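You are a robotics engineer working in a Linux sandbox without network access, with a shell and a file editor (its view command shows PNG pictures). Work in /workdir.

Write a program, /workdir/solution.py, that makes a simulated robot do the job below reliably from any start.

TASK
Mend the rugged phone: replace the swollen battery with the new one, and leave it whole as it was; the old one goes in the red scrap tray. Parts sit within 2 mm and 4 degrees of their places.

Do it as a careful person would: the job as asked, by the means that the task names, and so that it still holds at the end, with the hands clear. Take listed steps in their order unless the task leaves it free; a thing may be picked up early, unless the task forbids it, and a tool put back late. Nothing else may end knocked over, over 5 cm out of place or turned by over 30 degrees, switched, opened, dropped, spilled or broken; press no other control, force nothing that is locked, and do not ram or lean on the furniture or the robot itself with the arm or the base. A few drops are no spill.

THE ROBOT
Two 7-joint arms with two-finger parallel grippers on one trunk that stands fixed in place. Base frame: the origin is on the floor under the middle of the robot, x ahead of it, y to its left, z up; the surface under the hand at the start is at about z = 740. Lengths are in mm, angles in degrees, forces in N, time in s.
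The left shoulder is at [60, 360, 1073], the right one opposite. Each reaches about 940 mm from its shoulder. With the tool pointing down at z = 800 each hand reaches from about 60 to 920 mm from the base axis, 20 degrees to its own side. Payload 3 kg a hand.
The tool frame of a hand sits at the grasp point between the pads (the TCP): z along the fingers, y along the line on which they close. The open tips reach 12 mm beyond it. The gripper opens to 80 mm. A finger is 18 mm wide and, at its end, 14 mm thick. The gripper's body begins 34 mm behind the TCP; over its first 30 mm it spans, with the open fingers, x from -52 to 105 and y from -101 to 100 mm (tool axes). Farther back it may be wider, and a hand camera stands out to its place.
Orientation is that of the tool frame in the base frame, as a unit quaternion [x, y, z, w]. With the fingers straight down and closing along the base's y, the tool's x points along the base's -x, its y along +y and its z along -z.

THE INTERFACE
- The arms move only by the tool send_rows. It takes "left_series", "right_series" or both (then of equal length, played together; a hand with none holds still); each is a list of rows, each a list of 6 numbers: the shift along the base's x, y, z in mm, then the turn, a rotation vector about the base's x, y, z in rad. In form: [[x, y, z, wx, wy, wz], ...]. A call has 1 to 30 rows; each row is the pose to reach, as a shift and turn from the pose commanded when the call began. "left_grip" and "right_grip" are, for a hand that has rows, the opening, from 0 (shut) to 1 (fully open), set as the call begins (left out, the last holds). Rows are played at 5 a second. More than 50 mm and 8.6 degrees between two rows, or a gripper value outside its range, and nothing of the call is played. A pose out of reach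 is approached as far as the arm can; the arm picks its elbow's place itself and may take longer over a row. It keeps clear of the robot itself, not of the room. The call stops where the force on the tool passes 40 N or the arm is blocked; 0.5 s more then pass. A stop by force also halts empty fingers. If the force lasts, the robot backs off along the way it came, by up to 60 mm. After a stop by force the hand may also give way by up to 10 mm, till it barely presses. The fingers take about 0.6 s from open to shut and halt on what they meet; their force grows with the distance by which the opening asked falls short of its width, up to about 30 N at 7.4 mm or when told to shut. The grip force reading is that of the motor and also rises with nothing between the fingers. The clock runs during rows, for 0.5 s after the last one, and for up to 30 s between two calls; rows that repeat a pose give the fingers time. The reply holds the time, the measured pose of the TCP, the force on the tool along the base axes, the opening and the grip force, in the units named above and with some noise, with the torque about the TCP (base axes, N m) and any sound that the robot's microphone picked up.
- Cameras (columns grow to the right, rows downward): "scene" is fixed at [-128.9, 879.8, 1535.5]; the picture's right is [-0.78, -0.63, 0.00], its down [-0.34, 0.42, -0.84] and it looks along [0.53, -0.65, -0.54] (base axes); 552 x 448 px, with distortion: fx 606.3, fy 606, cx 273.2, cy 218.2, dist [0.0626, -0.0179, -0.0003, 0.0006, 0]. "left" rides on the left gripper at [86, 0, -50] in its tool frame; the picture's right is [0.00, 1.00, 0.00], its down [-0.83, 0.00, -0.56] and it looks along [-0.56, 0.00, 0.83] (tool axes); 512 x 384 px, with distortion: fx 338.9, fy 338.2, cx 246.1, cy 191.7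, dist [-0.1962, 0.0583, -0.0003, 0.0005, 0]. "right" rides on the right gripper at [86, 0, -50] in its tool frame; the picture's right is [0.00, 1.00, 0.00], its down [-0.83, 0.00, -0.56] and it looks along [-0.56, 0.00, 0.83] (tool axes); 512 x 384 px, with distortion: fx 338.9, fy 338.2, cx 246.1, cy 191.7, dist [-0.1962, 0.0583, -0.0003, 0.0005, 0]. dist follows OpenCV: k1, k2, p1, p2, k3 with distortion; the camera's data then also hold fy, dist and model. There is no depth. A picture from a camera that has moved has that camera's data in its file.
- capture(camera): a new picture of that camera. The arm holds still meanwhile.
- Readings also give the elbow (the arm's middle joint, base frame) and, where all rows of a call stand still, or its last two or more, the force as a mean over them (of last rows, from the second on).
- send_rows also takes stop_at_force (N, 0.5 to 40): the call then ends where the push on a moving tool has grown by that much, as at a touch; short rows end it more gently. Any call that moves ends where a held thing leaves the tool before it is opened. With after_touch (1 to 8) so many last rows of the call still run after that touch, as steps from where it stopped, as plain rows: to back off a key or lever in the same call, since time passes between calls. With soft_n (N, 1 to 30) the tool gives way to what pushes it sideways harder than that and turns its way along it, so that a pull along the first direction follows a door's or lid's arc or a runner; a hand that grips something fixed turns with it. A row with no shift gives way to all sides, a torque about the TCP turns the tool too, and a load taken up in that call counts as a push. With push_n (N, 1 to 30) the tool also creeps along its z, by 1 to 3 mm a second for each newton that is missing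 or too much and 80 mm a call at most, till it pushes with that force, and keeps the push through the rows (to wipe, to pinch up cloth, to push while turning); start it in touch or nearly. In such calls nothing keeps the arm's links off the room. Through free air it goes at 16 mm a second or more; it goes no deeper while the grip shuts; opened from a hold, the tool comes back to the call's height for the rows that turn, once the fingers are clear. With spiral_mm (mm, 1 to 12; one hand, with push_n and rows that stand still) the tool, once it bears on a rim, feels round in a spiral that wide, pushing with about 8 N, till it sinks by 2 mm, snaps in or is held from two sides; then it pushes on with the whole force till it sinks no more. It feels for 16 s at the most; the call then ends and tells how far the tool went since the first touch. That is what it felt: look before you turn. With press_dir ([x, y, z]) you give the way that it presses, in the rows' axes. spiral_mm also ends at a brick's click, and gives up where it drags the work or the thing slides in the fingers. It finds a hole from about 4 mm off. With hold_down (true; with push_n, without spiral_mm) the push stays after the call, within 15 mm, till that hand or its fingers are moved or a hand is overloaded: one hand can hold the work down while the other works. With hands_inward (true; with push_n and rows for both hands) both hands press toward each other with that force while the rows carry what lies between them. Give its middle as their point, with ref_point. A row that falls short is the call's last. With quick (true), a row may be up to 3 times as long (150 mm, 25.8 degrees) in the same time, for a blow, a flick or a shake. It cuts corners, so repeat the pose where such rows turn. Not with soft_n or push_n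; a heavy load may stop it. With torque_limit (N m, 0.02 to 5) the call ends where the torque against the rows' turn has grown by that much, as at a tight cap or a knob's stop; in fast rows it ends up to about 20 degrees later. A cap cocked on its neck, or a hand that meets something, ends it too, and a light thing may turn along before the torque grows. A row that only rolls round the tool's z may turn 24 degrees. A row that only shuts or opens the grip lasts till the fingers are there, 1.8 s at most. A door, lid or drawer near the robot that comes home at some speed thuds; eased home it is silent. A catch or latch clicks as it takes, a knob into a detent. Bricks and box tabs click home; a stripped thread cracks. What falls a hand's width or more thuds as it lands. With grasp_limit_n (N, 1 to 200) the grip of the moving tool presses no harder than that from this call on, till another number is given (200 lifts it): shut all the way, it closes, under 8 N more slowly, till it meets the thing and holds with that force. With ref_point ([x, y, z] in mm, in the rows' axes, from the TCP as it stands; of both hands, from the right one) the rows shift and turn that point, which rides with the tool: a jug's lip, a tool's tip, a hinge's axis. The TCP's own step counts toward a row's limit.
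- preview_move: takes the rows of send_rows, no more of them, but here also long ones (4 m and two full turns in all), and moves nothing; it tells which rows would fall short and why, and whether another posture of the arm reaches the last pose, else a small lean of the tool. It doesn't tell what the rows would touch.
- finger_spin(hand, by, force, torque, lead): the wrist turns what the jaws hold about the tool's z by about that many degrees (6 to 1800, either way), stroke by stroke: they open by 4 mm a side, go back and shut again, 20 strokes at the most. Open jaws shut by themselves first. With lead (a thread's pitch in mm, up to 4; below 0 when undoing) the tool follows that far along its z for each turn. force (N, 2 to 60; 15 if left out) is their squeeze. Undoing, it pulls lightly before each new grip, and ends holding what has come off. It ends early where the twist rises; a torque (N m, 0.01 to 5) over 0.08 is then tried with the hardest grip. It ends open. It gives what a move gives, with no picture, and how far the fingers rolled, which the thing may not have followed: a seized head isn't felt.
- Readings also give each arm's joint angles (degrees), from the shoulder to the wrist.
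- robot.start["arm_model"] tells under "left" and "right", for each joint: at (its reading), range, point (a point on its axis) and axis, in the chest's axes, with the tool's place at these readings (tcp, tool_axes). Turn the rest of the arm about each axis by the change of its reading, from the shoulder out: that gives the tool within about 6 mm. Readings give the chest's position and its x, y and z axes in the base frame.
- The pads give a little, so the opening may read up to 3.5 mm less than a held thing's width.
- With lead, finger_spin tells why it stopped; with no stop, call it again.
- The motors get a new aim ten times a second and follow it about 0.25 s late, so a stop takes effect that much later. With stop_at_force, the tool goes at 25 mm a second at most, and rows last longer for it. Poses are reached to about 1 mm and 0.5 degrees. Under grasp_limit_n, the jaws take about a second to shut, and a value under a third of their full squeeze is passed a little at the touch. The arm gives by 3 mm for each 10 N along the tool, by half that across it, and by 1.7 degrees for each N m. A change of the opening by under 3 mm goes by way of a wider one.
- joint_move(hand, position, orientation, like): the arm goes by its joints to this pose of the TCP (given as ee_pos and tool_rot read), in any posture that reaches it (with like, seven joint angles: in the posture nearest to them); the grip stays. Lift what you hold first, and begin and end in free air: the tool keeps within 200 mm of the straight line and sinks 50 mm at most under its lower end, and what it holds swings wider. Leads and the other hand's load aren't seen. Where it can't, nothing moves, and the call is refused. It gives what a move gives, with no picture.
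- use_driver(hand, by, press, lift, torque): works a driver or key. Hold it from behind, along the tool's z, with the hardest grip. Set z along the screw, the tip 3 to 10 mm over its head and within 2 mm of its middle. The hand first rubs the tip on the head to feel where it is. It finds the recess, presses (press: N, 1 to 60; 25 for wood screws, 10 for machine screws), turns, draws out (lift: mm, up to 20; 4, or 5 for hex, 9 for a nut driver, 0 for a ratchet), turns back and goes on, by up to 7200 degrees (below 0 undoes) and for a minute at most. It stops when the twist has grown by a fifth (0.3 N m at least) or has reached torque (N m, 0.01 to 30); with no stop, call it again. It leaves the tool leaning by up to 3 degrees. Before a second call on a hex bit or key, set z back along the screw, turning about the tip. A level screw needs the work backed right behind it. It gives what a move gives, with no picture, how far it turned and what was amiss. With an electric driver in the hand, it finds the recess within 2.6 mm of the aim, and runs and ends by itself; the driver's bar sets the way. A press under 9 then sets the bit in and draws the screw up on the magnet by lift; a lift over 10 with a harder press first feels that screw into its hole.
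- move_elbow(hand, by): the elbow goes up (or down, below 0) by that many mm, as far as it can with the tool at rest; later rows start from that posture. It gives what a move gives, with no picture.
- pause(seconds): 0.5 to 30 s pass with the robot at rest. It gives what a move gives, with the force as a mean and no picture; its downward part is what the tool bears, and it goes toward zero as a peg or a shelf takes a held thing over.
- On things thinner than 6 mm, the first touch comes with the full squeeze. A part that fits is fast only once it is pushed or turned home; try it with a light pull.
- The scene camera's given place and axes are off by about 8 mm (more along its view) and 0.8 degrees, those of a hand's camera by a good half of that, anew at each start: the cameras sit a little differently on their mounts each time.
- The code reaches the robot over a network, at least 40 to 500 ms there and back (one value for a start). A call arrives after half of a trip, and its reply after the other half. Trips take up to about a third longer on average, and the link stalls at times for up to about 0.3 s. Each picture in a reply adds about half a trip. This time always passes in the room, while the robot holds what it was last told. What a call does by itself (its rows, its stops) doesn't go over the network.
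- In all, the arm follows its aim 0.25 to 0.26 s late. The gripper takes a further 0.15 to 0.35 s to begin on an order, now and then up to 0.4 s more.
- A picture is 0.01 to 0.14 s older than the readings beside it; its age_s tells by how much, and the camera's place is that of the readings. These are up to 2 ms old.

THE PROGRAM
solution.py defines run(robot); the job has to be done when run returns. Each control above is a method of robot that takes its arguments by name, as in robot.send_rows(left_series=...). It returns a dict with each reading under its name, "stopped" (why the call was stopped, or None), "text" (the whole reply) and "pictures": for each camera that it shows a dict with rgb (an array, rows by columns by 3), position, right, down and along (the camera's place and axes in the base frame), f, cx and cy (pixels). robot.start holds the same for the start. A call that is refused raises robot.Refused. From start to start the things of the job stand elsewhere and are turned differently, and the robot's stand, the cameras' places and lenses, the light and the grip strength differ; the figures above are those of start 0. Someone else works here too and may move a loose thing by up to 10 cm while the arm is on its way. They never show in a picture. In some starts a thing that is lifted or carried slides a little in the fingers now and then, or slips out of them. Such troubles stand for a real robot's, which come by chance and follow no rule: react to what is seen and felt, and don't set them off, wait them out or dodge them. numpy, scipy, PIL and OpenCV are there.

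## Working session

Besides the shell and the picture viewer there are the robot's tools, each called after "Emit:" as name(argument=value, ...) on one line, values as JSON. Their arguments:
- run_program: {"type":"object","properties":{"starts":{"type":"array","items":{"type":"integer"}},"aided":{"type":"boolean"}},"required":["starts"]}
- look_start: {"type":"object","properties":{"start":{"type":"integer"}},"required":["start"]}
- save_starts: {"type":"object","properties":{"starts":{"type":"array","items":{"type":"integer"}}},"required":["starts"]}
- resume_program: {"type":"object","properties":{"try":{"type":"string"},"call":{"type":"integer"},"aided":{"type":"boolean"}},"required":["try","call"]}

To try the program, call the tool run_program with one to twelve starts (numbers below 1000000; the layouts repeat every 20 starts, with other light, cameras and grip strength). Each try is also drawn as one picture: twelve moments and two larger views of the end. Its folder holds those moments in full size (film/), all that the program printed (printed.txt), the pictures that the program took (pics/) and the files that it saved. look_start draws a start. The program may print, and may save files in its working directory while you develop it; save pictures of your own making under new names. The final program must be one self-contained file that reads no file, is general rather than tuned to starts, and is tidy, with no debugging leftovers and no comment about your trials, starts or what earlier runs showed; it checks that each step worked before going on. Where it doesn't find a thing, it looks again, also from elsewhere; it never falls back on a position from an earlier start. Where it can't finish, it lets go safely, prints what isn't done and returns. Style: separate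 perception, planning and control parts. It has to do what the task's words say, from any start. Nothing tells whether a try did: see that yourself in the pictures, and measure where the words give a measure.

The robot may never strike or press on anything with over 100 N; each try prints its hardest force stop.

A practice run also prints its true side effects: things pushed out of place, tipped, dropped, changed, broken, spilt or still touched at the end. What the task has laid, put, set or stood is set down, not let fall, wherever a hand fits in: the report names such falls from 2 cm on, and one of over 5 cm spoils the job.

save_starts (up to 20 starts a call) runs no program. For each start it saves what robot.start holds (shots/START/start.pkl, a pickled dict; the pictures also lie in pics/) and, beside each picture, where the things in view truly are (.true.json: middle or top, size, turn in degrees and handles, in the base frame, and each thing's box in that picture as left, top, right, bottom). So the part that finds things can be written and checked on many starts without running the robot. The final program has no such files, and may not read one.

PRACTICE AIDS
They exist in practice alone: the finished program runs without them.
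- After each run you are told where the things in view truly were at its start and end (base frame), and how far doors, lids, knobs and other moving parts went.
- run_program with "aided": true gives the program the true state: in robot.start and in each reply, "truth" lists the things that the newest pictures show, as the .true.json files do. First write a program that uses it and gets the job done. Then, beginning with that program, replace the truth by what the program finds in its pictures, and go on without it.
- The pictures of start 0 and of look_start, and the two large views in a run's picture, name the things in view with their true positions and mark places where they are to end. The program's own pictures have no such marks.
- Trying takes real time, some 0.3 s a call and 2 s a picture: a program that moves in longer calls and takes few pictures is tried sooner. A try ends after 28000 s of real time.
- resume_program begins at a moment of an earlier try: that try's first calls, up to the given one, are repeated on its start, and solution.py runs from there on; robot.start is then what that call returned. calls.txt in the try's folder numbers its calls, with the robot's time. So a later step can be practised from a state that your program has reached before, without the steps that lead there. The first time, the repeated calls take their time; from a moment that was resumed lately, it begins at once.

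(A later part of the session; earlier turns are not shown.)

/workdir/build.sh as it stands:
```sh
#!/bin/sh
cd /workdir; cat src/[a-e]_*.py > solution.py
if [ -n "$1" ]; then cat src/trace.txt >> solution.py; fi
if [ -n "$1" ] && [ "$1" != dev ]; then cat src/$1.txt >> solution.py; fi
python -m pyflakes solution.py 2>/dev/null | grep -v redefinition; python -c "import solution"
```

```bash
cd /workdir; cat src/d_planning.py; cat src/trace.txt src/inject.txt; cat lg.sh crop.py sheet.py off.py
```

```text
# ---------------------------------------------------------------- planning
# A hold is the tool's pose in the frame of the part that it grips.

DOWN = Rotation.from_quat([0, 1, 0, 0])
CARRY_OVER_DECK = 23.0
HEADINGS = {"left": (-165, 52), "right": (-52, 165)}
OUTWARD = {"left": 1, "right": -1}


def hand_pose(position, heading, pitch=0.0, roll=0.0):
    return Pose(position, Rotation.from_euler("xyz", [roll, pitch, heading], degrees=True) * DOWN)


def heading_of(tool):
    return Pose(rotation=tool.r * DOWN.inv()).yaw


def lean_of(tool):
    return 180 - tool.tilt


def within_wrist(side, heading):
    low, high = HEADINGS[side]
    return low <= wrapped(heading) <= high


def easy_heading(side, yaw):
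    """The heading along a line of this yaw that the wrist reaches best."""
    return min((wrapped(yaw + flip) for flip in (0, 180) if within_wrist(side, yaw + flip)), key=abs)


def plain_hold(part):
    """Fingers straight down on the middle of the part's long sides."""
    return Pose((0, 0, part.size[2] - part.depth + FINGERTIP), DOWN)


def by_the_ends(hold):
    return abs(hold.r.apply([0, 1, 0])[0]) > 0.7


def is_plain(hold):
    return not by_the_ends(hold) and lean_of(hold) < 8


def span_of(part, hold):
    """The part's width between the fingers."""
    return part.size[0] if by_the_ends(hold) else part.size[1]


def squared(hold):
    """The hold after the pads have shut: they centre the part and turn its sides flat to themselves."""
    across = hold.r.apply([0, 1, 0])
    axis = np.round(across)
    return Pose(hold.p - axis * (hold.p @ axis), Rotation.align_vectors([axis], [across])[0] * hold.r)


def hand_points(span, gap):
    """Points under the gripper's body and in the room that the fingers take while they open by `gap`."""
    fingers = [(x, side * (span / 2 + share * (gap / 2 + 14 + 0.72 * max(0, up - 10))), FINGERTIP - up)
               for x in (-9, 0, 9) for side in (-1, 1) for share in np.linspace(0, 1, 8)
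               for up in (0, 6, 12, 18, 25, 33, 42)]
    palm = [(x, y, -34) for x in np.linspace(-52, 105, 6) for y in np.linspace(-101, 101, 7)]
    return np.array(fingers + palm)


def hand_clearance(scene, part, pose, hold, gap):
    points = (pose @ hold).apply(hand_points(span_of(part, hold), gap))
    return clearance(points, scene.obstacles(part) + scene.ground())


def footprint(thing, pose, margin=0.0):
    blocks = blocks_of(thing)
    low, high = blocks[:, [0, 2]].min(0), blocks[:, [1, 3]].max(0)
    centre = pose.apply(np.r_[(low + high) / 2, 0])
    return tuple(map(float, centre[:2])), tuple(map(float, high - low + 2 * margin)), pose.yaw


def overlap(one, other):
    return cv2.rotatedRectangleIntersection(one, other)[0] != cv2.INTERSECT_NONE


def scrapped(scene):
    """Whether the old battery lies flat in the tray."""
    if OLD_BATTERY in scene.inside:
        return False
    in_tray = scene.poses[TRAY].inverse() @ scene.poses[OLD_BATTERY]
    return np.all(abs(in_tray.p) < (26, 34, 9)) and in_tray.tilt < 10


def astray(scene, part):
    """Whether a loose part lies on or against something else."""
    pose = scene.poses[part]
    under = [PHONE, TRAY] + [other for other in scene.loose if scene.poses[other].p[2] < pose.p[2] - 1]
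    return pose.tilt > 8 or any(overlap(footprint(part, pose, -3), footprint(other, scene.poses[other]))
                                for other in under)


def next_step(scene):
    """What to do next and with which part, or None when all is done."""
    count = len(scene.inside)
    opening_up = scene.inside != MENDED[:count]
    due = MENDED[count] if scrapped(scene) and not opening_up and count < len(MENDED) else None
    for part in sorted(scene.loose, key=lambda part: -scene.poses[part].p[2]):
        if part is OLD_BATTERY and not scrapped(scene):
            return "scrap", part
        if part not in (OLD_BATTERY, due) and astray(scene, part):
            return "park", part
    if opening_up:
        return "scrap" if scene.inside[-1] is OLD_BATTERY else "park", scene.inside[-1]
    return ("fit", due) if due else None


def possible_grips(side, part, pose):
    """Holds, each with its awkwardness and the fingers' gap. The hand may follow a part's lean wholly or in part."""
    length, width, height = part.size
    straightening = (pose.r.inv() * Pose.level(0, 0, 0, pose.yaw).r).as_rotvec()
    for turn, upright in itertools.product((0, 180, 90, -90), np.linspace(0, 1, 1 + int(pose.tilt / 4))):
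        span, run = (length, width) if turn % 180 else (width, length)
        along, across = Pose.level(0, 0, 0, turn).apply(np.eye(3)[:2])
        hand = Rotation.from_rotvec(upright * straightening) * hand_pose((0, 0, 0), turn).r
        skew = np.arccos(np.clip(hand.apply([0, 1, 0]) @ across, -1, 1))
        tool = pose @ Pose(rotation=hand)
        if skew > np.radians(24) or not within_wrist(side, heading_of(tool)):
            continue
        base = (6 * bool(turn % 180) + 2 * (turn == 180 and not part.symmetric) + 0.005 * abs(heading_of(tool))
                + 0.05 * lean_of(tool) + 0.2 * np.degrees(skew) + 0.4 * max(0.0, np.degrees(skew) - 12))
        for shift, bite, gap in itertools.product((0, -3, 3, -8, 8, -14, 14, -24, 24), (part.depth, 8, 6, 4), (14, 9, 5)):
            if span + gap < 79 and abs(shift) <= run / 2 - 8 and bite <= part.depth:
                past_middle = (bite - height / 2) * np.cos(skew) + span / 2 * np.sin(skew)
                hold = Pose(shift * along + (0, 0, height / 2) + hand.apply([0, 0, past_middle - FINGERTIP]), hand)
                yield base + 0.15 * abs(shift) + 0.5 * (part.depth - bite) + 0.2 * (14 - gap), hold, gap


def plan_grip(scene, side, part, pose, bound_for=None):
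    """The hold and opening that keep the hand clearest of all else, here and where the part is bound for."""
    least, best = np.inf, None
    for cost, hold, gap in sorted(possible_grips(side, part, pose), key=lambda grip: grip[0]):
        if cost >= least:
            break
        cost += 6 * max(0.0, 1.8 - hand_clearance(scene, part, pose, hold, gap))
        if bound_for is not None and is_plain(hold):
            cost += min(2 * max(0.0, 1.8 - hand_clearance(scene, part, bound_for, hold, 4)), 5)
        if cost < least:
            least, best = cost, (hold, span_of(part, hold) + gap)
    return best


def plan_release(scene, part, pose, hold):
    """The opening that frees the part and leaves the fingers clear of its neighbours."""
    gap = max((8, 6, 4), key=lambda gap: round(min(hand_clearance(scene, part, pose, hold, gap), 1.0), 1))
    return span_of(part, hold) + gap


def plan_seating(scene, part, hold):
    """The part's pose in the phone if this hold can put it there, else None."""
    phone = scene.poses[PHONE]
    for seat in [phone] + [phone @ HALF_TURN] * part.symmetric:
        if (part not in scene.flipped and is_plain(hold) and abs(hold.p[0]) < 12
                and abs(wrapped(heading_of(seat @ hold) - phone.yaw)) < 20
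                and hand_clearance(scene, part, seat, hold, 4) > 0.3):
            return seat
    return None


def plan_parking(scene, side, part, hold):
    """A pose on the bare mat: near the phone, in line with it, off the batteries' ways, with room for the fingers.

    A part that sits askew in the fingers is set down on one edge, so that the hand needn't lean far."""
    phone, others = scene.poses[PHONE], scene.obstacles(part)
    taken = [footprint(thing, scene.poses[thing]) for thing in (PHONE, TRAY, *scene.loose) if thing is not part]
    ways = [footprint(NEW_BATTERY, Pose.level(*(phone.p + share * (scene.poses[end].p - phone.p)), phone.yaw))
            for end in (TRAY, NEW_BATTERY) if end is not part for share in (0.4, 0.7)]
    tipping = unit(np.cross(hold.r.apply([0, 0, -1]), [0, 0, 1])) * max(0.0, lean_of(hold) - 8)
    resting = Pose(rotation=Rotation.from_rotvec(tipping, degrees=True))
    resting = resting.shifted(z=-lowest(part, resting))
    fingers = np.vstack([grip.apply(hand_points(span_of(part, grip), 10))
                         for grip in (resting @ hold, plain_hold(part))])
    offsets = sorted(itertools.product(range(-110, 111, 10), range(-180, 181, 10)),
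                     key=lambda d: abs(d[1]) + 0.5 * d[0] - 0.1 * OUTWARD[side] * d[1])
    turns = sorted(range(-180, 180, 15), key=lambda t: min(abs(t), 181 - abs(t)) if part.symmetric else abs(t))
    turns = [turn for turn in turns if within_wrist(side, phone.yaw + turn + heading_of(resting @ hold))]
    for (margin, kept_free), turn, offset in itertools.product(((10, ways), (10, []), (4, [])), turns[:4], offsets):
        pose = Pose.level(*(phone.p[:2] + offset), scene.mat, phone.yaw + turn)
        room = footprint(part, pose, margin)
        if (not any(overlap(room, other) for other in taken + kept_free)
                and scene.bare_mat(pose.apply(underside_of(part, 5)))
                and clearance(pose.apply(fingers), others) > 0.6 * margin):
            return pose @ resting
    return None


def plan_scrapping(scene, side, hold):
    """The old battery's pose in the middle of the tray, the fingers closing along the tray's longer side."""
    tray = scene.poses[TRAY]
    yaw = easy_heading(side, tray.yaw) - heading_of(hold)
    middle = Pose.level(*tray.p[:2], tray.p[2] + TRAY_FLOOR, yaw)
    return middle @ Pose(-0.5 * hold.p * (1, 1, 0))


def plan_offering(scene, side):
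    """Where a hand holds a part out, level and toward the other hand."""
    x, y, _ = scene.poses[BOARD].p
    return hand_pose((x - 30, y, scene.mat + 185), 0, roll=-90 * OUTWARD[side])


def plan_taking(part, hold):
    """The second hand's pose in the frame of the first: facing it, its fingers beside the first pair."""
    middle, _, far_face = hold.inverse().p
    return Pose((np.copysign(23, middle), 0, far_face - part.size[2] + FINGERTIP), UPSIDE_DOWN.r)


def plan_rest(scene, side):
    """Where a hand waits, out of the other's way."""
    return hand_pose((380, scene.poses[BOARD].p[1] + 430 * OUTWARD[side], 1150), 0)


# ---- development trace
import inspect as _inspect, pickle as _pickle, time as _time, traceback as _tb
_LOG=[]; _SHOTS=[]; _EV=[]
def _f(a,n=1): return '['+' '.join(f'{x:.{n}f}' for x in np.ravel(a))+']'
def _where(): return '/'.join(f.function for f in reversed(_inspect.stack(0)) if f.function in vars(Repair) and f.function not in ('work','check_hold','approach','lay_aside','overviews'))
def _ps(p): return 'None' if p is None else f'{_f(p.p)} yaw {p.yaw:.1f} tilt {p.tilt:.1f}'
_play,_look,_examine,_hold_in,_sits,_survey,_next,_grip,_cal=Arm.play,Arm.look,Scene.examine,hold_in,sits_home,Scene.survey,next_step,plan_grip,calibrate
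def _p(self,rows,opening=None,**o):
    _play(self,rows,opening,**o); r=self.reading; h=self.side
    ex=[x[:70] for x in r['text'].split('\n') if not x.startswith(('time_s','left','right','chest'))]
    e=(self.pose.r*DOWN.inv()).as_euler('xyz',degrees=True)
    if 'spiral_mm' in o: _EV.append('spiral')
    _LOG.append(f"{r['time_s']:.1f} {_where()} {o or ''} d={_f(rows[-1][:3])} -> {_f(self.pose.p)} {_f(e)} F{_f(r.get(h+'_mean force',r[h+'_force']))} w={self.opening} c={self.catches} {ex or ''}")
def _l(self,holding=False):
    v,t=_look(self,holding); pic=dict(v.picture); pic['rgb']=cv2.imencode('.png',pic['rgb'])[1]
    _SHOTS.append(dict(tag=_where(),pic=pic,mount=self.mount,holding=holding,tool=(t.p,t.r.as_quat()),opening=self.opening)); _LOG.append(f'   PIC {len(_SHOTS)-1} {_where()} c={self.catches}'); return v,t
def _e(self,views,thing):
    p=_examine(self,views,thing); _LOG.append(f'   examine {thing.name} {_ps(p)}{" FLIPPED"*(thing in self.flipped)} q={judged(views[-1:],self.model(thing),p).quality if p else 0:.2f}'); return p
def hold_in(view,part,tool,expected):
    h=_hold_in(view,part,tool,expected)
    d=None if h is None else (tool@expected.inverse()).step_to(tool@h.inverse())
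    if h is None or np.abs(d).max()>2: _EV.append(f'slid {part.name[:4]} {"?" if h is None else _f(d[[0,2,4]])}')
    _LOG.append(f'   hold {part.name} '+('None' if h is None else f'change {_f(d)} part {_ps(tool@h.inverse())} q={judged([view],part,tool@h.inverse()).quality:.2f}')); return h
def sits_home(part,phone,view):
    ok=_sits(part,phone,view); s=best_fit([view],part,phone,(4,4,2,2,2,4)); _LOG.append(f'   sits {part.name} {ok} {_f(phone.step_to(s.pose))} q={s.quality:.2f}'); return ok
def _s(self,view,things):
    m=_survey(self,view,things); _LOG.append('   survey '+'; '.join(f'{t.name} {"MISSING" if t in m else _ps(self.poses[t])}' for t in things)); return m
def next_step(scene):
    s=_next(scene); t=f'STEP {s and (s[0],s[1].name)}'
    if _LOG[-1]!=t: _LOG.append(t)
    return s
def plan_grip(scene,side,part,pose,bound_for=None):
    h,o=_grip(scene,side,part,pose,bound_for); _LOG.append(f'   grip {part.name} {_f(h.p)} head {heading_of(h):.0f} open {o} lean {lean_of(h):.0f} tool {lean_of(pose@h):.0f} clear {hand_clearance(scene,part,pose,h,o-span_of(part,h)):.1f}'); return h,o
def calibrate(views,thing,guess):
    m,s=_cal(views,thing,guess); _LOG.append(f'   mount {_f(m,2)} phone {_ps(s.pose)} q={s.quality:.2f}'); return m,s
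Arm.play,Arm.look,Scene.examine,Scene.survey=_p,_l,_e,_s
_print=print
def print(t): _LOG.append('PRINT '+t); _EV.append(t.replace(' is not in the fingers.',' lost').replace('Trying again: the ','!').replace('Trying again: ','!').replace('The phone is mended and closed; the swollen battery lies in the scrap tray.','OK'))
_run=run
def run(robot):
    t=_time.process_time()
    try: _run(robot)
    except Exception: _print(_tb.format_exc()[-900:])
    open('log.txt','w').write('\n'.join(_LOG)); _pickle.dump(_SHOTS,open('shots.pkl','wb'))
    _print(' | '.join(_EV),f'cpu {_time.process_time()-t:.0f}')

# ---- development: let go of parts on the way, to practise the recovery
import random as _random
_carry=Repair.carry; _DROPS=[]
def _c(self,place):
    rng=_random.Random(int(self.robot.start['left_ee_pos'][0]*10)+len(_LOG))
    if self.arm is self.worker and len(_DROPS)<5 and _DROPS.count(self.held)<2 and rng.random()<0.6:
        _DROPS.append(self.held); share=rng.random(); arm=self.arm
        goal=place.shifted(z=self.scene.poses[PHONE].p[2]+CARRY_OVER_DECK-place.p[2])@self.hold
        arm.step_toward(Pose(arm.pose.p+share*(goal.p-arm.pose.p),arm.pose.r),stride=20)
        _EV.append(f'DROP {self.held.name[:4]} {share:.2f} #{len(_SHOTS)}'); _LOG.append('   '+_EV[-1])
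        arm.stay(3,opening=span_of(self.held,self.hold)+8); arm.stay(3,opening=0); self.check_hold(see=False)
    return _carry(self,place)
Repair.carry=_c
#!/bin/sh
# lg.sh RUN FROM TO : compact log between robot times
awk -v a=$2 -v b=$3 '/^[0-9]/{t=$1} t>=a&&t<=b' runs/$1/log.txt | sed -e "s/'stops so far[^']*',\? \?//" -e "s/the force on the tool changed by as[^']*/touch/" -e "s/ (left hand)//;s/ (right hand)//" -e "s/'stop_at_force'/saf/" -e 's/\[\]//' | awk '/^   PIC/{printf "   #%s", $2; next}{print}' | cut -c1-${4:-190}
from off import *
ims=[]
for a in sys.argv[1:]:
    run,i=a.split(':'); s=load(run)[int(i)]; im=s['pic']['rgb'][:,:,::-1].copy(); cv2.putText(im,f"{run[-2:]}:{i} {s['tag']}",(4,14),0,0.5,(0,255,255),1); ims.append(im)
sheet(ims,'my/s1.png',3)
import pickle, sys, cv2, numpy as np
def load(run):
    S=pickle.load(open(f'runs/{run}/shots.pkl','rb'))
    for s in S: s['pic']['rgb']=cv2.imdecode(s['pic']['rgb'],1)
    return S
def sheet(ims,out,cols):
    ims=list(ims)
    while len(ims)%cols: ims.append(np.zeros_like(ims[0]))
    cv2.imwrite(out,np.vstack([np.hstack(ims[i:i+cols]) for i in range(0,len(ims),cols)]))
if __name__=='__main__':
    S=load(sys.argv[1]); idx=[int(a) for a in sys.argv[3:]]
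    if not idx: print([(i,s['tag']) for i,s in enumerate(S)]); print(S[0]['pic'].keys())
    else:
        ims=[]
        for i in idx:
            im=S[i]['pic']['rgb'][:,:,::-1].copy(); cv2.putText(im,f"{i} {S[i]['tag']}",(4,14),0,0.5,(0,255,255),1); ims.append(im)
        sheet(ims,sys.argv[2],3)
"""offline access to the shots of dev runs"""
import re, glob, pickle, sys, time, cv2, numpy as np
for f in 'a_geometry b_models c_perception d_planning'.split(): exec(open(f'/workdir/src/{f}.py').read())
from sheet import load, sheet
BY={t.name:t for t in (COVER,LID,OLD_BATTERY,NEW_BATTERY,TRAY,PHONE)}
def nums(s): return np.array([float(x) for x in s.split()])
def tool_of(s): return Pose(s['tool'][0],Rotation.from_quat(s['tool'][1]))
def view_of(s): return View(s['pic'],s['mount'],[] if s['holding'] else finger_solids(tool_of(s),s['opening']))
def holds(run):
    """(index, shot, part, hold expected from the pick)"""
    S=load(run); out=[]; first=True
    for l in open(f'runs/{run}/log.txt'):
        if l.startswith('   PIC'): i=int(l.split()[1])
        if l.startswith('   grip'): first=True
        m=re.match(r'   hold (.*) change \[(.*?)\] part \[(.*?)\] yaw (\S+) tilt (\S+)',l)
        if m:
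            part=BY[m[1]]; ch=nums(m[2]); t=tool_of(S[i])
            if first:
                r=t.r*DOWN.inv(); p=nums(m[3])-r.apply(ch[:3]); exp=Pose(p,r).inverse()@t; first=False
            out.append((i,S[i],part,exp))
    return out
def draw(view,thing,pose,im=None,col=(255,0,255),k=1):
    if im is None: im=cv2.resize((view.rgb[:,:,::-1]*255).astype(np.uint8),None,fx=k,fy=k,interpolation=cv2.INTER_CUBIC)
    seen,px,n,_=edges_in_sight(view,thing.edges,pose)
    for p in px: cv2.circle(im,tuple(np.round((p+.5)*k-.5).astype(int)),1,col,-1)
    return im
```

```bash
cd /workdir; cat src/e_control.py
```

```text
# ---------------------------------------------------------------- control

class Mishap(Exception):
    """A step didn't work; the hand backs off and the job is planned anew."""


class Arm:
    """One arm with its camera. All moves start from the measured pose."""

    def __init__(self, robot, side):
        self.robot, self.side, self.reading = robot, side, robot.start
        self.mount = np.zeros(6)
        self.catches = COVER.catch
        self.camera = self.pose.inverse() @ given_camera(robot.start["pictures"][side])
        self.pictures_taken = 1

    @property
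    def pose(self):
        return Pose(self.reading[f"{self.side}_ee_pos"], Rotation.from_quat(self.reading[f"{self.side}_tool_rot"]))

    @property
    def opening(self):
        return self.reading[f"{self.side}_grip_width"]

    @property
    def touched(self):
        """Whether the last call ended against something."""
        reason = self.reading["stopped"] or ""
        return bool(reason) and "left the tool" not in reason

    def listen(self, reply):
        """Counts the phone's catches that hold: each snaps as it takes and pops as it lets go."""
        for line in reply["text"].splitlines():
            if line.startswith("heard"):
                self.catches = int(np.clip(self.catches + line.count("snap") - line.count("pop"), 0, COVER.catch))

    def play(self, rows, opening=None, **options):
        rows = [[float(value) for value in row] + [0.0] * (6 - len(row)) for row in rows]
        if opening is not None:
            options[f"{self.side}_grip"] = float(np.clip(opening / 80, 0, 1))
        self.reading = self.robot.send_rows(**{f"{self.side}_series": rows}, **options)
        self.listen(self.reading)

    def stay(self, rows, opening=None, **options):
        self.play([(0, 0, 0)] * rows, opening, **options)

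    def move_by(self, shift, stride, rest=0, **options):
        count = int(np.clip(np.ceil(np.linalg.norm(shift) / stride), 1, 30 - rest))
        self.play([np.multiply(shift, min(k / count, 1)) for k in range(1, count + 1 + rest)], **options)

    def step_toward(self, goal, stride=40.0, rest=1, gain=1.0, **options):
        """One call along the straight way to the goal, the wrist turning through its middle range."""
        start = self.pose
        shift = (goal.p - start.p) * (gain, gain, 1)
        turn = heading_of(goal) - heading_of(start)
        lean = (Rotation.from_euler("z", -turn, degrees=True) * goal.r * start.r.inv()).as_rotvec()
        count = int(np.ceil(max(np.linalg.norm(shift) / stride, (abs(turn) + np.degrees(np.linalg.norm(lean))) / 8, 1)))
        shares = np.minimum(np.arange(1, count + 1 + rest) / count, 1)[:20, None]
        turns = Rotation.from_euler("z", shares * turn, degrees=True) * Rotation.from_rotvec(shares * lean)
        self.play(np.c_[shares * shift, turns.as_rotvec()], **options)

    def move_to(self, goal, stride=40.0, **options):
        """Goes to a pose in free air."""
        for _ in range(6):
            self.step_toward(goal, stride, **options)
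            if self.touched:
                raise Mishap("the hand met something on its way")
            gap = self.pose.step_to(goal)
            if np.linalg.norm(gap[:3]) < 4.5 and np.linalg.norm(gap[3:]) < 2:
                return
        raise Mishap("the arm doesn't reach the place")

    def rise_to(self, height, stride=15.0):
        for _ in range(2):
            if self.pose.p[2] < height - 3:
                self.move_by((0, 0, height - self.pose.p[2]), stride)

    def aim_at(self, target, distance, heading, pitch):
        """Sets the camera at this distance from a target, looking at it."""
        camera = hand_pose((0, 0, 0), heading, pitch) @ self.camera
        self.move_to(hand_pose(target - camera.apply([0, 0, distance]), heading, pitch), opening=80)

    def look(self, holding=False):
        """A picture, and the tool's pose as it was taken. A held part's edges show before the fingers."""
        reply = self.robot.capture(camera=self.side)
        self.listen(reply)
        picture = reply["pictures"][self.side]
        self.pictures_taken += 1
        drift = self.camera.step_to(self.pose.inverse() @ given_camera(picture))
        self.camera = self.camera.nudged(drift / min(self.pictures_taken, 12))
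        tool = given_camera(picture) @ self.camera.inverse()
        return View(picture, self.mount, [] if holding else finger_solids(tool, self.opening)), tool

    def weight(self):
        """The mean downward pull on the tool."""
        self.stay(10)
        return -self.reading.get(f"{self.side}_mean force", self.reading[f"{self.side}_force"])[2]


class Repair:
    """The job: one hand does the work; the other stands aside unless a part has to be turned over."""

    def __init__(self, robot):
        self.robot, self.scene = robot, Scene()
        self.worker = self.helper = self.arm = self.held = self.hold = None
        self.misfits = {part: 0 for part in MENDED}

    # -- looking

    def find_board(self):
        """Finds the repair board, and gives the work to the arm on its side."""
        arms = {side: Arm(self.robot, side) for side in HEADINGS}
        for view in itertools.chain([View(self.robot.start["pictures"]["scene"])], self.sweep(arms)):
            for board in likely_poses(view, BOARD, np.array([550, 0, TABLE_HEIGHT]), 600, 1):
                self.scene.poses[BOARD] = board
                self.worker = self.arm = arms.pop("left" if board.p[1] > 0 else "right")
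                self.helper, = arms.values()
                self.stand_aside(self.helper)
                return
        raise Mishap("the repair board is nowhere to be seen")

    @staticmethod
    def sweep(arms):
        for y, (side, arm) in itertools.product((250, 150), arms.items()):
            arm.move_to(hand_pose((500, y * OUTWARD[side], 1180), 0, 20))
            yield arm.look()[0]

    def stand_aside(self, arm):
        rest = plan_rest(self.scene, arm.side)
        if np.linalg.norm(arm.pose.p - rest.p) > 20:
            arm.move_by(arm.pose.r.apply([0, 0, -60]), 20)
            arm.move_to(rest)

    def overviews(self):
        """Pictures of the whole board: first from above its middle, then from elsewhere."""
        board = self.scene.poses[BOARD].p + (0, 0, BOARD.size[2])
        self.arm.rise_to(board[2] + 110)
        for x, y, distance in ((0, 0, 440), (-40, 110, 330), (-40, -110, 330), (50, 0, 330)):
            self.arm.aim_at(board + (x, y, 0), distance, 0, 20)
            yield self.arm.look()[0]

    def survey(self, things):
        """Looks over the board till these things are seen. One that stays hidden keeps its last known pose."""
        for view in self.overviews():
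            things = self.scene.survey(view, things)
            if not things:
                return
        for thing in things:
            if thing not in self.scene.poses:
                raise Mishap(f"the {thing.name} is nowhere to be seen")

    def calibrate_camera(self):
        """Finds the phone, and from several pictures of it how the hand's camera really sits."""
        scene, arm = self.scene, self.arm
        deck = scene.poses[BOARD].p + (0, 0, BOARD.size[2] + DECK_OVER_MAT)
        for overview in self.overviews():
            rough = best_sighting(overview, CLOSED_PHONE, likely_poses(overview, CLOSED_PHONE, deck, 250))
            if rough.quality < 0.4:
                continue
            views = []
            for heading, pitch, distance in ((0, 22, 190), (45, 0, 170), (0, -15, 170), (-80, 0, 160), (0, 0, 165)):
                arm.aim_at(rough.pose.apply([15.6, 0, 14]), distance, heading * OUTWARD[arm.side], pitch)
                views.append(arm.look()[0])
            guesses = likely_poses(views[0], CLOSED_PHONE, rough.pose.p, 80, 1)
            near = best_sighting(views[0], CLOSED_PHONE, guesses, (20, 20, 20, 1, 1, 20))
            mount, phone = calibrate(views, CLOSED_PHONE, Pose.level(*near.pose.p[:2], deck[2], near.pose.yaw))
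            if phone.quality > 0.75:
                arm.mount, scene.poses[PHONE] = mount, phone.pose
                return
        raise Mishap("the phone is nowhere to be seen")

    def take_stock(self):
        """Notes the board's exact place, its free spots, the tray, and the new battery on its rests."""
        scene = self.scene
        scene.first_overview = view = next(self.overviews())
        guesses = likely_poses(view, BOARD, np.r_[scene.poses[BOARD].p[:2], scene.mat - BOARD.size[2]], 300, 1)
        board = best_sighting(view, BOARD, guesses)
        if board.quality > 0.4:
            scene.poses[BOARD] = board.pose
        missing = scene.survey(view, [TRAY, NEW_BATTERY])
        if missing:
            self.survey(missing)
        battery = scene.poses[NEW_BATTERY]
        scene.rests = Pose.level(*battery.p[:2], scene.mat + RESTS_OVER_MAT, battery.yaw)

    def inspect(self, thing):
        """Looks at a thing from close above until its pose is known exactly; returns it and the picture."""
        scene, arm = self.scene, self.arm
        ahead = 0 if thing is PHONE or thing in scene.inside else -5
        height = 125 if thing is TRAY else 90
        for attempt, aside in enumerate((0, 0, 35, -35, 0, 0)):
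            known = scene.pose(thing)
            heading = easy_heading(arm.side, known.yaw)
            arm.rise_to(scene.mat + 80)
            arm.move_to(hand_pose(Pose.level(*known.p, heading).apply([ahead, aside, height]), heading), opening=80)
            view = arm.look()[0]
            pose = scene.examine([view], thing)
            if pose is None and attempt in (0, 3):
                if attempt > 0 and thing in scene.loose:
                    scene.decoys.append((thing, known.p))
                self.survey([PHONE if thing in scene.inside else thing])
            elif pose and np.linalg.norm(pose.p - known.p) < 20 and abs(wrapped(2 * (pose.yaw - known.yaw))) < 40:
                return pose, view
        raise Mishap(f"the {thing.name} can't be made out")

    # -- gripping and carrying

    @property
    def held_pose(self):
        return self.arm.pose @ self.hold.inverse()

    def check_hold(self, see=True):
        """Makes sure that the part is still in the fingers, and sees how it sits there now."""
        part, arm = self.held, self.arm
        self.scene.poses[part] = self.held_pose
        if abs(arm.opening - span_of(part, self.hold)) > 4.5:
            self.held = None
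            raise Mishap(f"the {part.name} is not in the fingers")
        if see:
            view, tool = arm.look(holding=True)
            self.hold = hold_in(view, UNDERSIDES[part] if part in self.scene.flipped else part, tool, self.hold) or self.hold
            return view

    def pick(self, part, bound_for=None):
        scene, arm = self.scene, self.arm
        pose, hold = self.approach(part, bound_for)
        self.reach_down(part, pose @ hold)
        arm.stay(5, opening=0)
        self.held, self.hold = part, squared(pose.inverse() @ arm.pose)
        self.check_hold(see=False)
        if part.catch and np.linalg.norm(pose.p - scene.poses[PHONE].p) < 4:
            self.loosen(part)
        if part in scene.inside:
            scene.inside.remove(part)
        self.lift()

    def approach(self, part, bound_for):
        """Brings the open fingers just over the part and looks once more; returns its pose and the planned hold."""
        scene, arm = self.scene, self.arm
        for _ in range(4):
            pose, view = self.inspect(part)
            hold, opening = plan_grip(scene, arm.side, part, pose, bound_for)
            arm.move_to(pose @ hold @ Pose((0, 0, -part.depth - 12 - 0.3 * pose.tilt)), opening=opening)
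            again = scene.examine([view, arm.look()[0]], part)
            if again is not None and np.abs(pose.step_to(again)).max() < 3 + 0.05 * pose.tilt:
                return again, hold
        raise Mishap(f"the {part.name} doesn't stay in its place")

    def reach_down(self, part, grip):
        """Feels the fingers down to just the planned depth."""
        arm = self.arm
        for short in (3, 0, 0):
            arm.step_toward(grip @ Pose((0, 0, -short)), stride=4, rest=0, gain=0.7, stop_at_force=4)
            lacking = -grip.step_to(arm.pose)[2]
            if arm.touched and lacking > part.depth - 4:
                raise Mishap(f"the fingers met something beside the {part.name}")
            if abs(lacking) < 1:
                return

    def loosen(self, part):
        """Frees a snapped-on part by a slight twist while lifting, and makes sure that the phone stays down."""
        arm = self.arm
        seated = arm.pose
        for angle in np.radians([1.3, -1.9, 2.4, -2.9, 3.3]):
            arm.play([(0, 0, up, 0, 0, share * angle)
                      for up, share in [(0.4, 0.5), (0.9, 1), (1.5, 1), (2.3, 0.5)] + [(3, 0)] * 3])
            arm.move_by((0, 0, max(0.5, seated.p[2] + 3.5 - arm.pose.p[2])), 2, rest=1)
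            self.check_hold(see=False)
            if arm.catches < part.catch:
                break
            arm.step_toward(seated, stride=1.5, rest=0, stop_at_force=2)
        arm.move_by((0, 0, seated.p[2] + 6 - arm.pose.p[2]), 2)
        if arm.weight() > 1.1 and arm.weight() > 1.1:
            arm.step_toward(seated, stride=1.5, rest=0, stop_at_force=2)
            self.release()
            raise Mishap(f"the phone comes up with the {part.name}")
        arm.catches = min(arm.catches, part.catch - 1)

    def lift(self):
        """Raises the part till its lowest corner clears all on the mat, however it slides in the fingers."""
        for attempt in range(4):
            lacking = self.scene.poses[PHONE].p[2] + CARRY_OVER_DECK - lowest(self.held, self.held_pose)
            if attempt > 0 and lacking < 3:
                return
            self.arm.move_by((0, 0, max(lacking, 3)), 8, rest=1)
            self.check_hold()

    def carry(self, place):
        """Brings the part over a place, feeling for anything in its way; returns a picture from there."""
        height = self.scene.poses[PHONE].p[2] + CARRY_OVER_DECK
        goal = place.shifted(z=height - lowest(self.held, place)) @ self.hold
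        for _ in range(6):
            self.arm.step_toward(goal, stride=12, stop_at_force=4)
            touched = self.arm.touched
            self.check_hold(see=False)
            if touched:
                self.lift()
                goal = goal.shifted(z=max(4.0, self.arm.pose.p[2] - goal.p[2]))
            elif np.abs(self.arm.pose.step_to(goal)).max() < 4.5:
                return self.check_hold()
        raise Mishap(f"the way of the {self.held.name} is blocked")

    def lower(self, level):
        """Lowers the part till it rests on something, at that level or higher."""
        for _ in range(3):
            self.arm.move_by((0, 0, min(level - lowest(self.held, self.held_pose), 0) - 5), 4, stop_at_force=2)
            touched = self.arm.touched
            self.check_hold(see=False)
            if touched:
                return

    def release(self):
        """Opens while easing off, so that the fingertips don't sink onto what is beneath, and draws back."""
        arm = self.arm
        arm.move_by((0, 0, 1), 0.5, rest=2, opening=plan_release(self.scene, self.held, self.held_pose, self.hold))
        self.held = None
        arm.move_by(arm.pose.r.apply([0, 0, -25]), 12)

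    # -- the steps

    def lay_aside(self):
        part, scene = self.held, self.scene
        place = plan_parking(scene, self.arm.side, part, self.hold)
        if place is None:
            raise Mishap(f"there is no room for the {part.name}")
        self.carry(place)
        self.lower(scene.mat)
        self.release()
        scene.poses[part] = Pose.level(*scene.poses[part].p[:2], scene.mat, scene.poses[part].yaw)
        self.back_to_work()
        self.inspect(part)

    def back_to_work(self):
        self.stand_aside(self.helper)
        self.arm = self.worker

    def park(self, part):
        self.pick(part)
        self.lay_aside()

    def turn_over(self):
        """Passes an upside-down part to the other hand, which takes it from the far side and lays it down."""
        part, scene, giver, taker = self.held, self.scene, self.worker, self.helper
        offer, wide = plan_offering(scene, giver.side), part.size[1] + 18
        taker.move_to(offer @ plan_taking(part, self.hold) @ Pose((0, 0, -130)), opening=wide)
        giver.rise_to(offer.p[2] - 60, stride=30)
        giver.move_to(offer)
        self.check_hold()
        grip = giver.pose @ plan_taking(part, self.hold)
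        taker.move_to(grip @ Pose((0, 0, -30)))
        for _ in range(2):
            taker.step_toward(grip, stride=5, rest=0, gain=0.7, stop_at_force=5)
        if grip.step_to(taker.pose)[2] < -4:
            raise Mishap(f"the other hand doesn't get round the {part.name}")
        taker.stay(5, opening=0)
        upright = self.held_pose @ Pose((0, 0, part.size[2])) @ UPSIDE_DOWN
        self.arm, self.hold = taker, squared(upright.inverse() @ taker.pose)
        scene.flipped.discard(part)
        giver.stay(4, opening=wide)
        self.stand_aside(giver)
        self.check_hold(see=False)
        taker.move_to(hand_pose(offer.p - (0, 0, 70), 0))
        self.lay_aside()

    def scrap(self, part):
        scene = self.scene
        self.inspect(TRAY)
        self.pick(part)
        if not is_plain(self.hold):
            self.lay_aside()
            return
        for _ in range(3):
            known, place = scene.poses[TRAY], plan_scrapping(scene, self.arm.side, self.hold)
            view = self.carry(place)
            view.hide([self.held_pose.apply(corners_of(part))] + finger_solids(self.arm.pose, self.arm.opening))
            tray = best_sighting(view, TRAY, [known] + likely_poses(view, TRAY, known.p, 150, 1))
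            if tray.quality < 0.4:
                break
            scene.poses[TRAY] = tray.pose
            if np.linalg.norm(tray.pose.p - known.p) < 4 and abs(wrapped(2 * (tray.pose.yaw - known.yaw))) < 10:
                self.lower(place.p[2])
                self.release()
                self.inspect(part)
                return
        raise Mishap("the scrap tray is not where it was")

    def fit(self, part):
        """Seats a part and checks it. If its hold doesn't allow that, it is laid down to be picked up better."""
        scene, arm = self.scene, self.arm
        self.inspect(PHONE)
        self.pick(part, bound_for=scene.poses[PHONE])
        if part in scene.flipped and is_plain(self.hold):
            self.turn_over()
            return
        seat = plan_seating(scene, part, self.hold)
        if seat is not None:
            self.carry(seat)
            seat = plan_seating(scene, part, self.hold)
        if seat is None:
            self.lay_aside()
            return
        self.insert(seat)
        self.press_home()
        self.release()
        scene.poses[part] = seat
        if arm.catches >= part.catch:
            scene.inside.append(part)
            if sits_home(part, *self.inspect(PHONE)):
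                return
            scene.inside.pop()
        self.misfits[part] += 1
        if scene.inside and (self.misfits[part] % 2 == 0 or arm.catches < scene.inside[-1].catch):
            scene.poses[scene.inside.pop()] = scene.poses[PHONE]
        raise Mishap(f"the {part.name} didn't go home")

    def insert(self, seat):
        """Lowers the part into its seat; where it lands on a rim, it feels round for the way in."""
        arm = self.arm
        short_of_head = -1.5 if self.held is COVER else 0
        for _ in range(3):
            arm.move_to(seat @ Pose((short_of_head, 0, 11)) @ self.hold, stride=4)
            self.check_hold()
            for height in (7, 5.5):
                arm.step_toward(seat @ Pose((0, 0, height)) @ self.hold, stride=1.5, gain=0.7, stop_at_force=3)
                if arm.touched:
                    break
            arm.move_by((0, 0, -max(self.height_over(seat), 0) - 4), 1.5, stop_at_force=2)
            self.check_hold(see=self.height_over(seat) > 2)
            if self.height_over(seat) > 2:
                arm.stay(6, push_n=8, spiral_mm=3)
                self.check_hold()
            if self.height_over(seat) < 2.2:
                return
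            arm.move_by((0, 0, 6), 3)
        self.lift()
        raise Mishap(f"the {self.held.name} doesn't find its seat")

    def height_over(self, seat):
        return self.held_pose.p[2] - seat.p[2]

    def press_home(self):
        """Pushes steadily, giving way to the sides, till the catch has taken and the part is right down."""
        part, arm = self.held, self.arm
        for force in (16, 24) if part.catch else (5,):
            arm.stay(9, push_n=force, soft_n=1)
            if arm.catches >= part.catch:
                break
        arm.stay(4, push_n=2, soft_n=1)
        self.check_hold(see=False)

    # -- the whole job

    def put_down_safely(self):
        """Lays down what a hand holds, on a free spot or else where it is, and takes the hands clear."""
        if self.arm is self.worker:
            self.back_to_work()
        if self.held is not None:
            try:
                self.lift()
                self.lay_aside()
            except Mishap:
                if self.held is not None:
                    self.lower(self.scene.mat - BOARD.size[2])
                    self.release()
        self.back_to_work()
        self.arm.rise_to(self.scene.poses[BOARD].p[2] + 120)

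    def verify(self):
        """A last look at the tray and the phone; what is amiss goes back on the list."""
        self.inspect(OLD_BATTERY)
        self.inspect(TRAY)
        self.inspect(PHONE)
        if self.arm.catches < COVER.catch:
            self.scene.poses[self.scene.inside.pop()] = self.scene.poses[PHONE]

    def work(self):
        scene = self.scene
        self.find_board()
        self.calibrate_camera()
        self.take_stock()
        actions = {"park": self.park, "scrap": self.scrap, "fit": self.fit}
        mishaps, in_doubt = 0, False
        for _ in range(50):
            try:
                if in_doubt:
                    self.put_down_safely()
                    scene.decoys.clear()
                    self.survey([TRAY] + scene.loose)
                    in_doubt = False
                if next_step(scene) is None:
                    self.verify()
                step = next_step(scene)
                if step is None:
                    return
                actions[step[0]](step[1])
            except (Mishap, self.robot.Refused) as mishap:
                print(f"Trying again: {mishap}.")
                mishaps, in_doubt = mishaps + 1, True
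                if mishaps > 14:
                    break
        raise Mishap("too much went wrong")

    def undone(self):
        inside = self.scene.inside
        return (["put the swollen battery in the scrap tray"] * (not scrapped(self.scene))
                + [f"fit the {part.name}" for count, part in enumerate(MENDED, 1) if inside[:count] != MENDED[:count]])


def run(robot):
    repair = Repair(robot)
    try:
        repair.work()
        print("The phone is mended and closed; the swollen battery lies in the scrap tray.")
    except (Mishap, robot.Refused) as mishap:
        print(f"Stopped: {mishap}. Still to do: {'; '.join(repair.undone()) or 'a last check'}.")
    finally:
        if repair.arm is not None:
            with contextlib.suppress(Mishap, robot.Refused):
                repair.put_down_safely()
```

```bash
cd /workdir; ./build.sh; for s in 51 52 53 54 55; do echo == $s; grep -n -m3 -E "survey|STEP" runs/021_start$s/log.txt | cut -c1-220; done; echo; ./lg.sh 021_start54 0 10000 | grep -E "STEP|PRINT|survey|examine|DROP|grip" | cut -c1-230 | head -70
```

```text
== 51
19:   survey scrap tray [452.5 -109.6 748.7] yaw -0.1 tilt 0.0; new battery [454.9 145.3 757.1] yaw -0.2 tilt 18.3
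20:STEP ('park', 'new battery')
40:55.3 survey  d=[8.9 -114.2 240.9] -> [479.7 25.4 1099.5] [-0.3 20.1 -0.3] F[-0.3 -0.6 -0.3] w=80.1 c=2 
== 52
18:   survey scrap tray [399.8 -10.6 748.2] yaw -0.3 tilt 0.0; new battery [402.6 243.2 759.5] yaw 0.4 tilt 19.3
19:STEP ('park', 'new battery')
39:54.6 survey  d=[-7.9 -106.8 237.9] -> [432.4 120.9 1098.3] [0.1 20.0 0.0] F[-0.2 0.1 -0.3] w=80.1 c=2 
== 53
18:   survey scrap tray [449.7 -58.3 748.3] yaw -0.1 tilt 0.0; new battery [452.8 193.2 758.5] yaw 0.3 tilt 18.5
19:STEP ('park', 'new battery')
39:56.0 survey  d=[28.9 -121.3 239.3] -> [482.3 71.2 1098.9] [0.3 20.1 0.2] F[-0.2 -0.1 0.1] w=79.6 c=2 
== 54
18:   survey scrap tray [527.8 -121.7 748.1] yaw -81.9 tilt 0.0; new battery [454.9 94.3 756.1] yaw -0.5 tilt 0.0
19:STEP ('park', 'back cover')
47:STEP ('park', 'seal lid')
== 55
18:   survey scrap tray [403.1 -110.2 748.4] yaw 0.8 tilt 0.0; new battery [402.1 145.8 752.4] yaw 0.6 tilt 0.0
19:STEP ('park', 'back cover')
43:53.2 survey  d=[-37.4 -1.6 238.7] -> [431.2 23.8 1097.8] [-0.5 20.1 0.0] F[0.0 -0.3 -0.6] w=80.2 c=1 

   #6   survey scrap tray [527.8 -121.7 748.1] yaw -81.9 tilt 0.0; new battery [454.9 94.3 756.1] yaw -0.5 tilt 0.0
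STEP ('park', 'back cover')
   #7   examine back cover [517.0 -25.3 763.1] yaw -0.6 tilt 0.0 q=0.98
   grip back cover [0.0 0.0 15.7] head 0 open 72 lean 0 tool 0 clear 3.5
   #8   examine back cover [517.0 -25.4 763.1] yaw -0.6 tilt 0.0 q=0.93
   #11   examine back cover [587.3 76.4 748.1] yaw -1.1 tilt 0.0 q=0.91
STEP ('park', 'seal lid')
   #12   examine seal lid [517.2 -25.8 763.1] yaw -0.5 tilt 0.0 q=1.00
   grip seal lid [0.0 0.0 14.7] head 0 open 60 lean 0 tool 0 clear 2.5
   #13   examine seal lid [517.1 -25.7 763.1] yaw -0.5 tilt 0.0 q=0.99
   #16   examine seal lid [425.7 -105.3 748.1] yaw -0.8 tilt 0.0 q=1.00
STEP ('scrap', 'swollen battery')
   #17   examine scrap tray [528.0 -119.7 748.1] yaw -81.9 tilt 0.0 q=0.96
   #18   examine swollen battery [517.0 -25.4 763.1] yaw -0.3 tilt 0.0 q=0.89
   grip swollen battery [0.0 0.0 14.7] head 0 open 50 lean 0 tool 0 clear 2.5
   #19   examine swollen battery [517.1 -25.2 763.1] yaw -0.3 tilt 0.0 q=0.89
   DROP swol 0.47 #21
PRINT Trying again: the swollen battery is not in the fingers.
113.7 survey  d=[-40.1 41.2 240.6] -> [482.0 -26.4 1102.8] [0.1 19.9 -0.3] F[-0.4 0.2 0.6] w=79.8 c=0 
   #21   survey scrap tray [528.0 -119.7 748.1] yaw -81.9 tilt 0.0; back cover MISSING; seal lid [425.7 -105.3 748.1] yaw -0.8 tilt 0.0; swollen battery [525.8 -63.8 767.3] yaw -7.8 tilt 8.9
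145.3 survey  d=[-14.1 108.2 -110.7] -> [467.8 81.2 987.3] [-0.2 20.1 0.1] F[0.1 -0.2 0.1] w=79.8 c=0 
146.3 survey  d=[0.1 0.6 4.8] -> [468.1 82.0 992.4] [-0.1 20.1 0.1] F[0.4 0.6 0.2] w=79.8 c=0 
   #22   survey back cover [587.3 76.4 748.1] yaw -1.1 tilt 0.0
STEP ('scrap', 'swollen battery')
   #23   examine scrap tray [527.9 -119.7 748.1] yaw -81.8 tilt 0.0 q=0.84
   #24   examine swollen battery [523.8 -61.4 768.8] yaw -8.6 tilt 2.9 q=0.91
   grip swollen battery [0.0 0.0 14.7] head 0 open 50 lean 0 tool 3 clear 2.1
   #25   examine swollen battery [523.6 -61.4 769.3] yaw -8.7 tilt 3.1 q=0.94
   DROP swol 0.66 #27
PRINT Trying again: the swollen battery is not in the fingers.
170.3 survey  d=[-46.1 72.3 240.5] -> [480.3 -28.9 1101.5] [0.2 19.7 0.0] F[0.1 0.0 0.2] w=79.3 c=0 
   #27   survey scrap tray [527.9 -119.7 748.1] yaw -81.8 tilt 0.0; back cover [587.3 76.4 748.1] yaw -1.1 tilt 0.0; seal lid [425.7 -105.3 748.1] yaw -0.8 tilt 0.0; swollen battery [521.6 -
STEP ('park', 'new battery')
   #28   examine new battery [453.2 94.8 756.1] yaw -0.7 tilt 0.0 q=0.91
   grip new battery [0.0 0.0 14.7] head 0 open 50 lean 0 tool 0 clear 2.9
   #29   examine new battery [453.2 94.9 756.1] yaw -0.6 tilt 0.0 q=0.99
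   DROP new  0.18 #31
PRINT Trying again: the new battery is not in the fingers.
202.2 survey  d=[32.4 -75.0 240.6] -> [480.5 -30.0 1098.7] [-0.4 20.3 -0.2] F[-1.3 0.8 0.3] w=79.8 c=0 
   #31   survey scrap tray [527.9 -119.7 748.1] yaw -81.8 tilt 0.0; back cover [587.3 76.4 748.1] yaw -1.1 tilt 0.0; seal lid [425.7 -105.3 748.1] yaw -0.8 tilt 0.0; swollen battery [520.8 -
STEP ('park', 'new battery')
   #32   examine new battery [447.9 46.6 748.1] yaw -0.7 tilt 0.0 q=0.96
   grip new battery [0.0 0.0 14.7] head 90 open 72 lean 0 tool 0 clear 2.5
   #33   examine new battery [447.5 46.6 748.1] yaw -0.7 tilt 0.0 q=0.87
   DROP new  0.70 #35
PRINT Trying again: the new battery is not in the fingers.
238.0 survey  d=[47.3 88.7 240.8] -> [480.5 -27.5 1100.0] [0.0 20.1 0.1] F[-0.5 -0.2 0.0] w=79.8 c=0 
   #35   survey scrap tray [527.9 -119.7 748.1] yaw -81.8 tilt 0.0; back cover [587.3 76.4 748.1] yaw -1.1 tilt 0.0; seal lid [425.0 -106.5 748.3] yaw -1.9 tilt 7.7; swollen battery [520.8 -
STEP ('park', 'new battery')
   #36   examine new battery [434.2 -116.9 759.1] yaw -0.8 tilt 0.6 q=0.88
   grip new battery [0.0 0.0 14.7] head 0 open 50 lean 0 tool 1 clear 2.3
   #37   examine new battery [433.7 -117.1 759.9] yaw -0.8 tilt 0.3 q=0.91
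   #40   examine new battery [425.9 -174.8 748.1] yaw -0.8 tilt 0.0 q=0.94
STEP ('scrap', 'swollen battery')
   #41   examine scrap tray [527.9 -119.7 748.1] yaw -81.8 tilt 0.0 q=0.96
   #42   examine swollen battery [520.9 -112.9 752.1] yaw 21.1 tilt 0.0 q=0.86
   grip swollen battery [0.0 0.0 14.7] head 0 open 50 lean 0 tool 0 clear -1.2
   #43   examine swollen battery [521.1 -112.8 752.1] yaw 21.0 tilt 0.0 q=0.82
PRINT Trying again: the fingers met something beside the swollen battery.
290.6 survey  d=[-38.9 84.8 240.2] -> [482.8 -27.4 1097.6] [-0.1 20.0 -0.1] F[-0.9 0.5 -0.1] w=79.9 c=0 
   #44   survey scrap tray [527.9 -119.7 748.1] yaw -81.8 tilt 0.0; back cover [587.3 76.4 748.1] yaw -1.1 tilt 0.0; seal lid [425.4 -106.0 748.1] yaw -0.6 tilt 0.0; swollen battery [521.5 -
STEP ('scrap', 'swollen battery')
   #45   examine scrap tray [528.0 -119.7 748.1] yaw -81.8 tilt 0.0 q=0.96
   #46   examine swollen battery [520.8 -113.0 752.1] yaw 21.2 tilt 0.0 q=0.86
   grip swollen battery [-3.0 0.0 14.7] head 0 open 50 lean 0 tool 0 clear -1.1
   #47   examine swollen battery [521.5 -112.7 752.1] yaw 21.0 tilt 0.0 q=0.89
PRINT Trying again: the fingers met something beside the swollen battery.
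317.3 survey  d=[-36.1 84.8 238.5] -> [479.8 -28.2 1098.9] [0.2 20.0 0.6] F[-0.9 0.1 1.2] w=79.9 c=0 
   #48   survey scrap tray [528.0 -119.7 748.1] yaw -81.8 tilt 0.0; back cover [587.3 76.4 748.1] yaw -1.1 tilt 0.0; seal lid [425.4 -106.0 748.1] yaw -0.6 tilt 0.0; swollen battery [519.6 -
STEP ('scrap', 'swollen battery')
```

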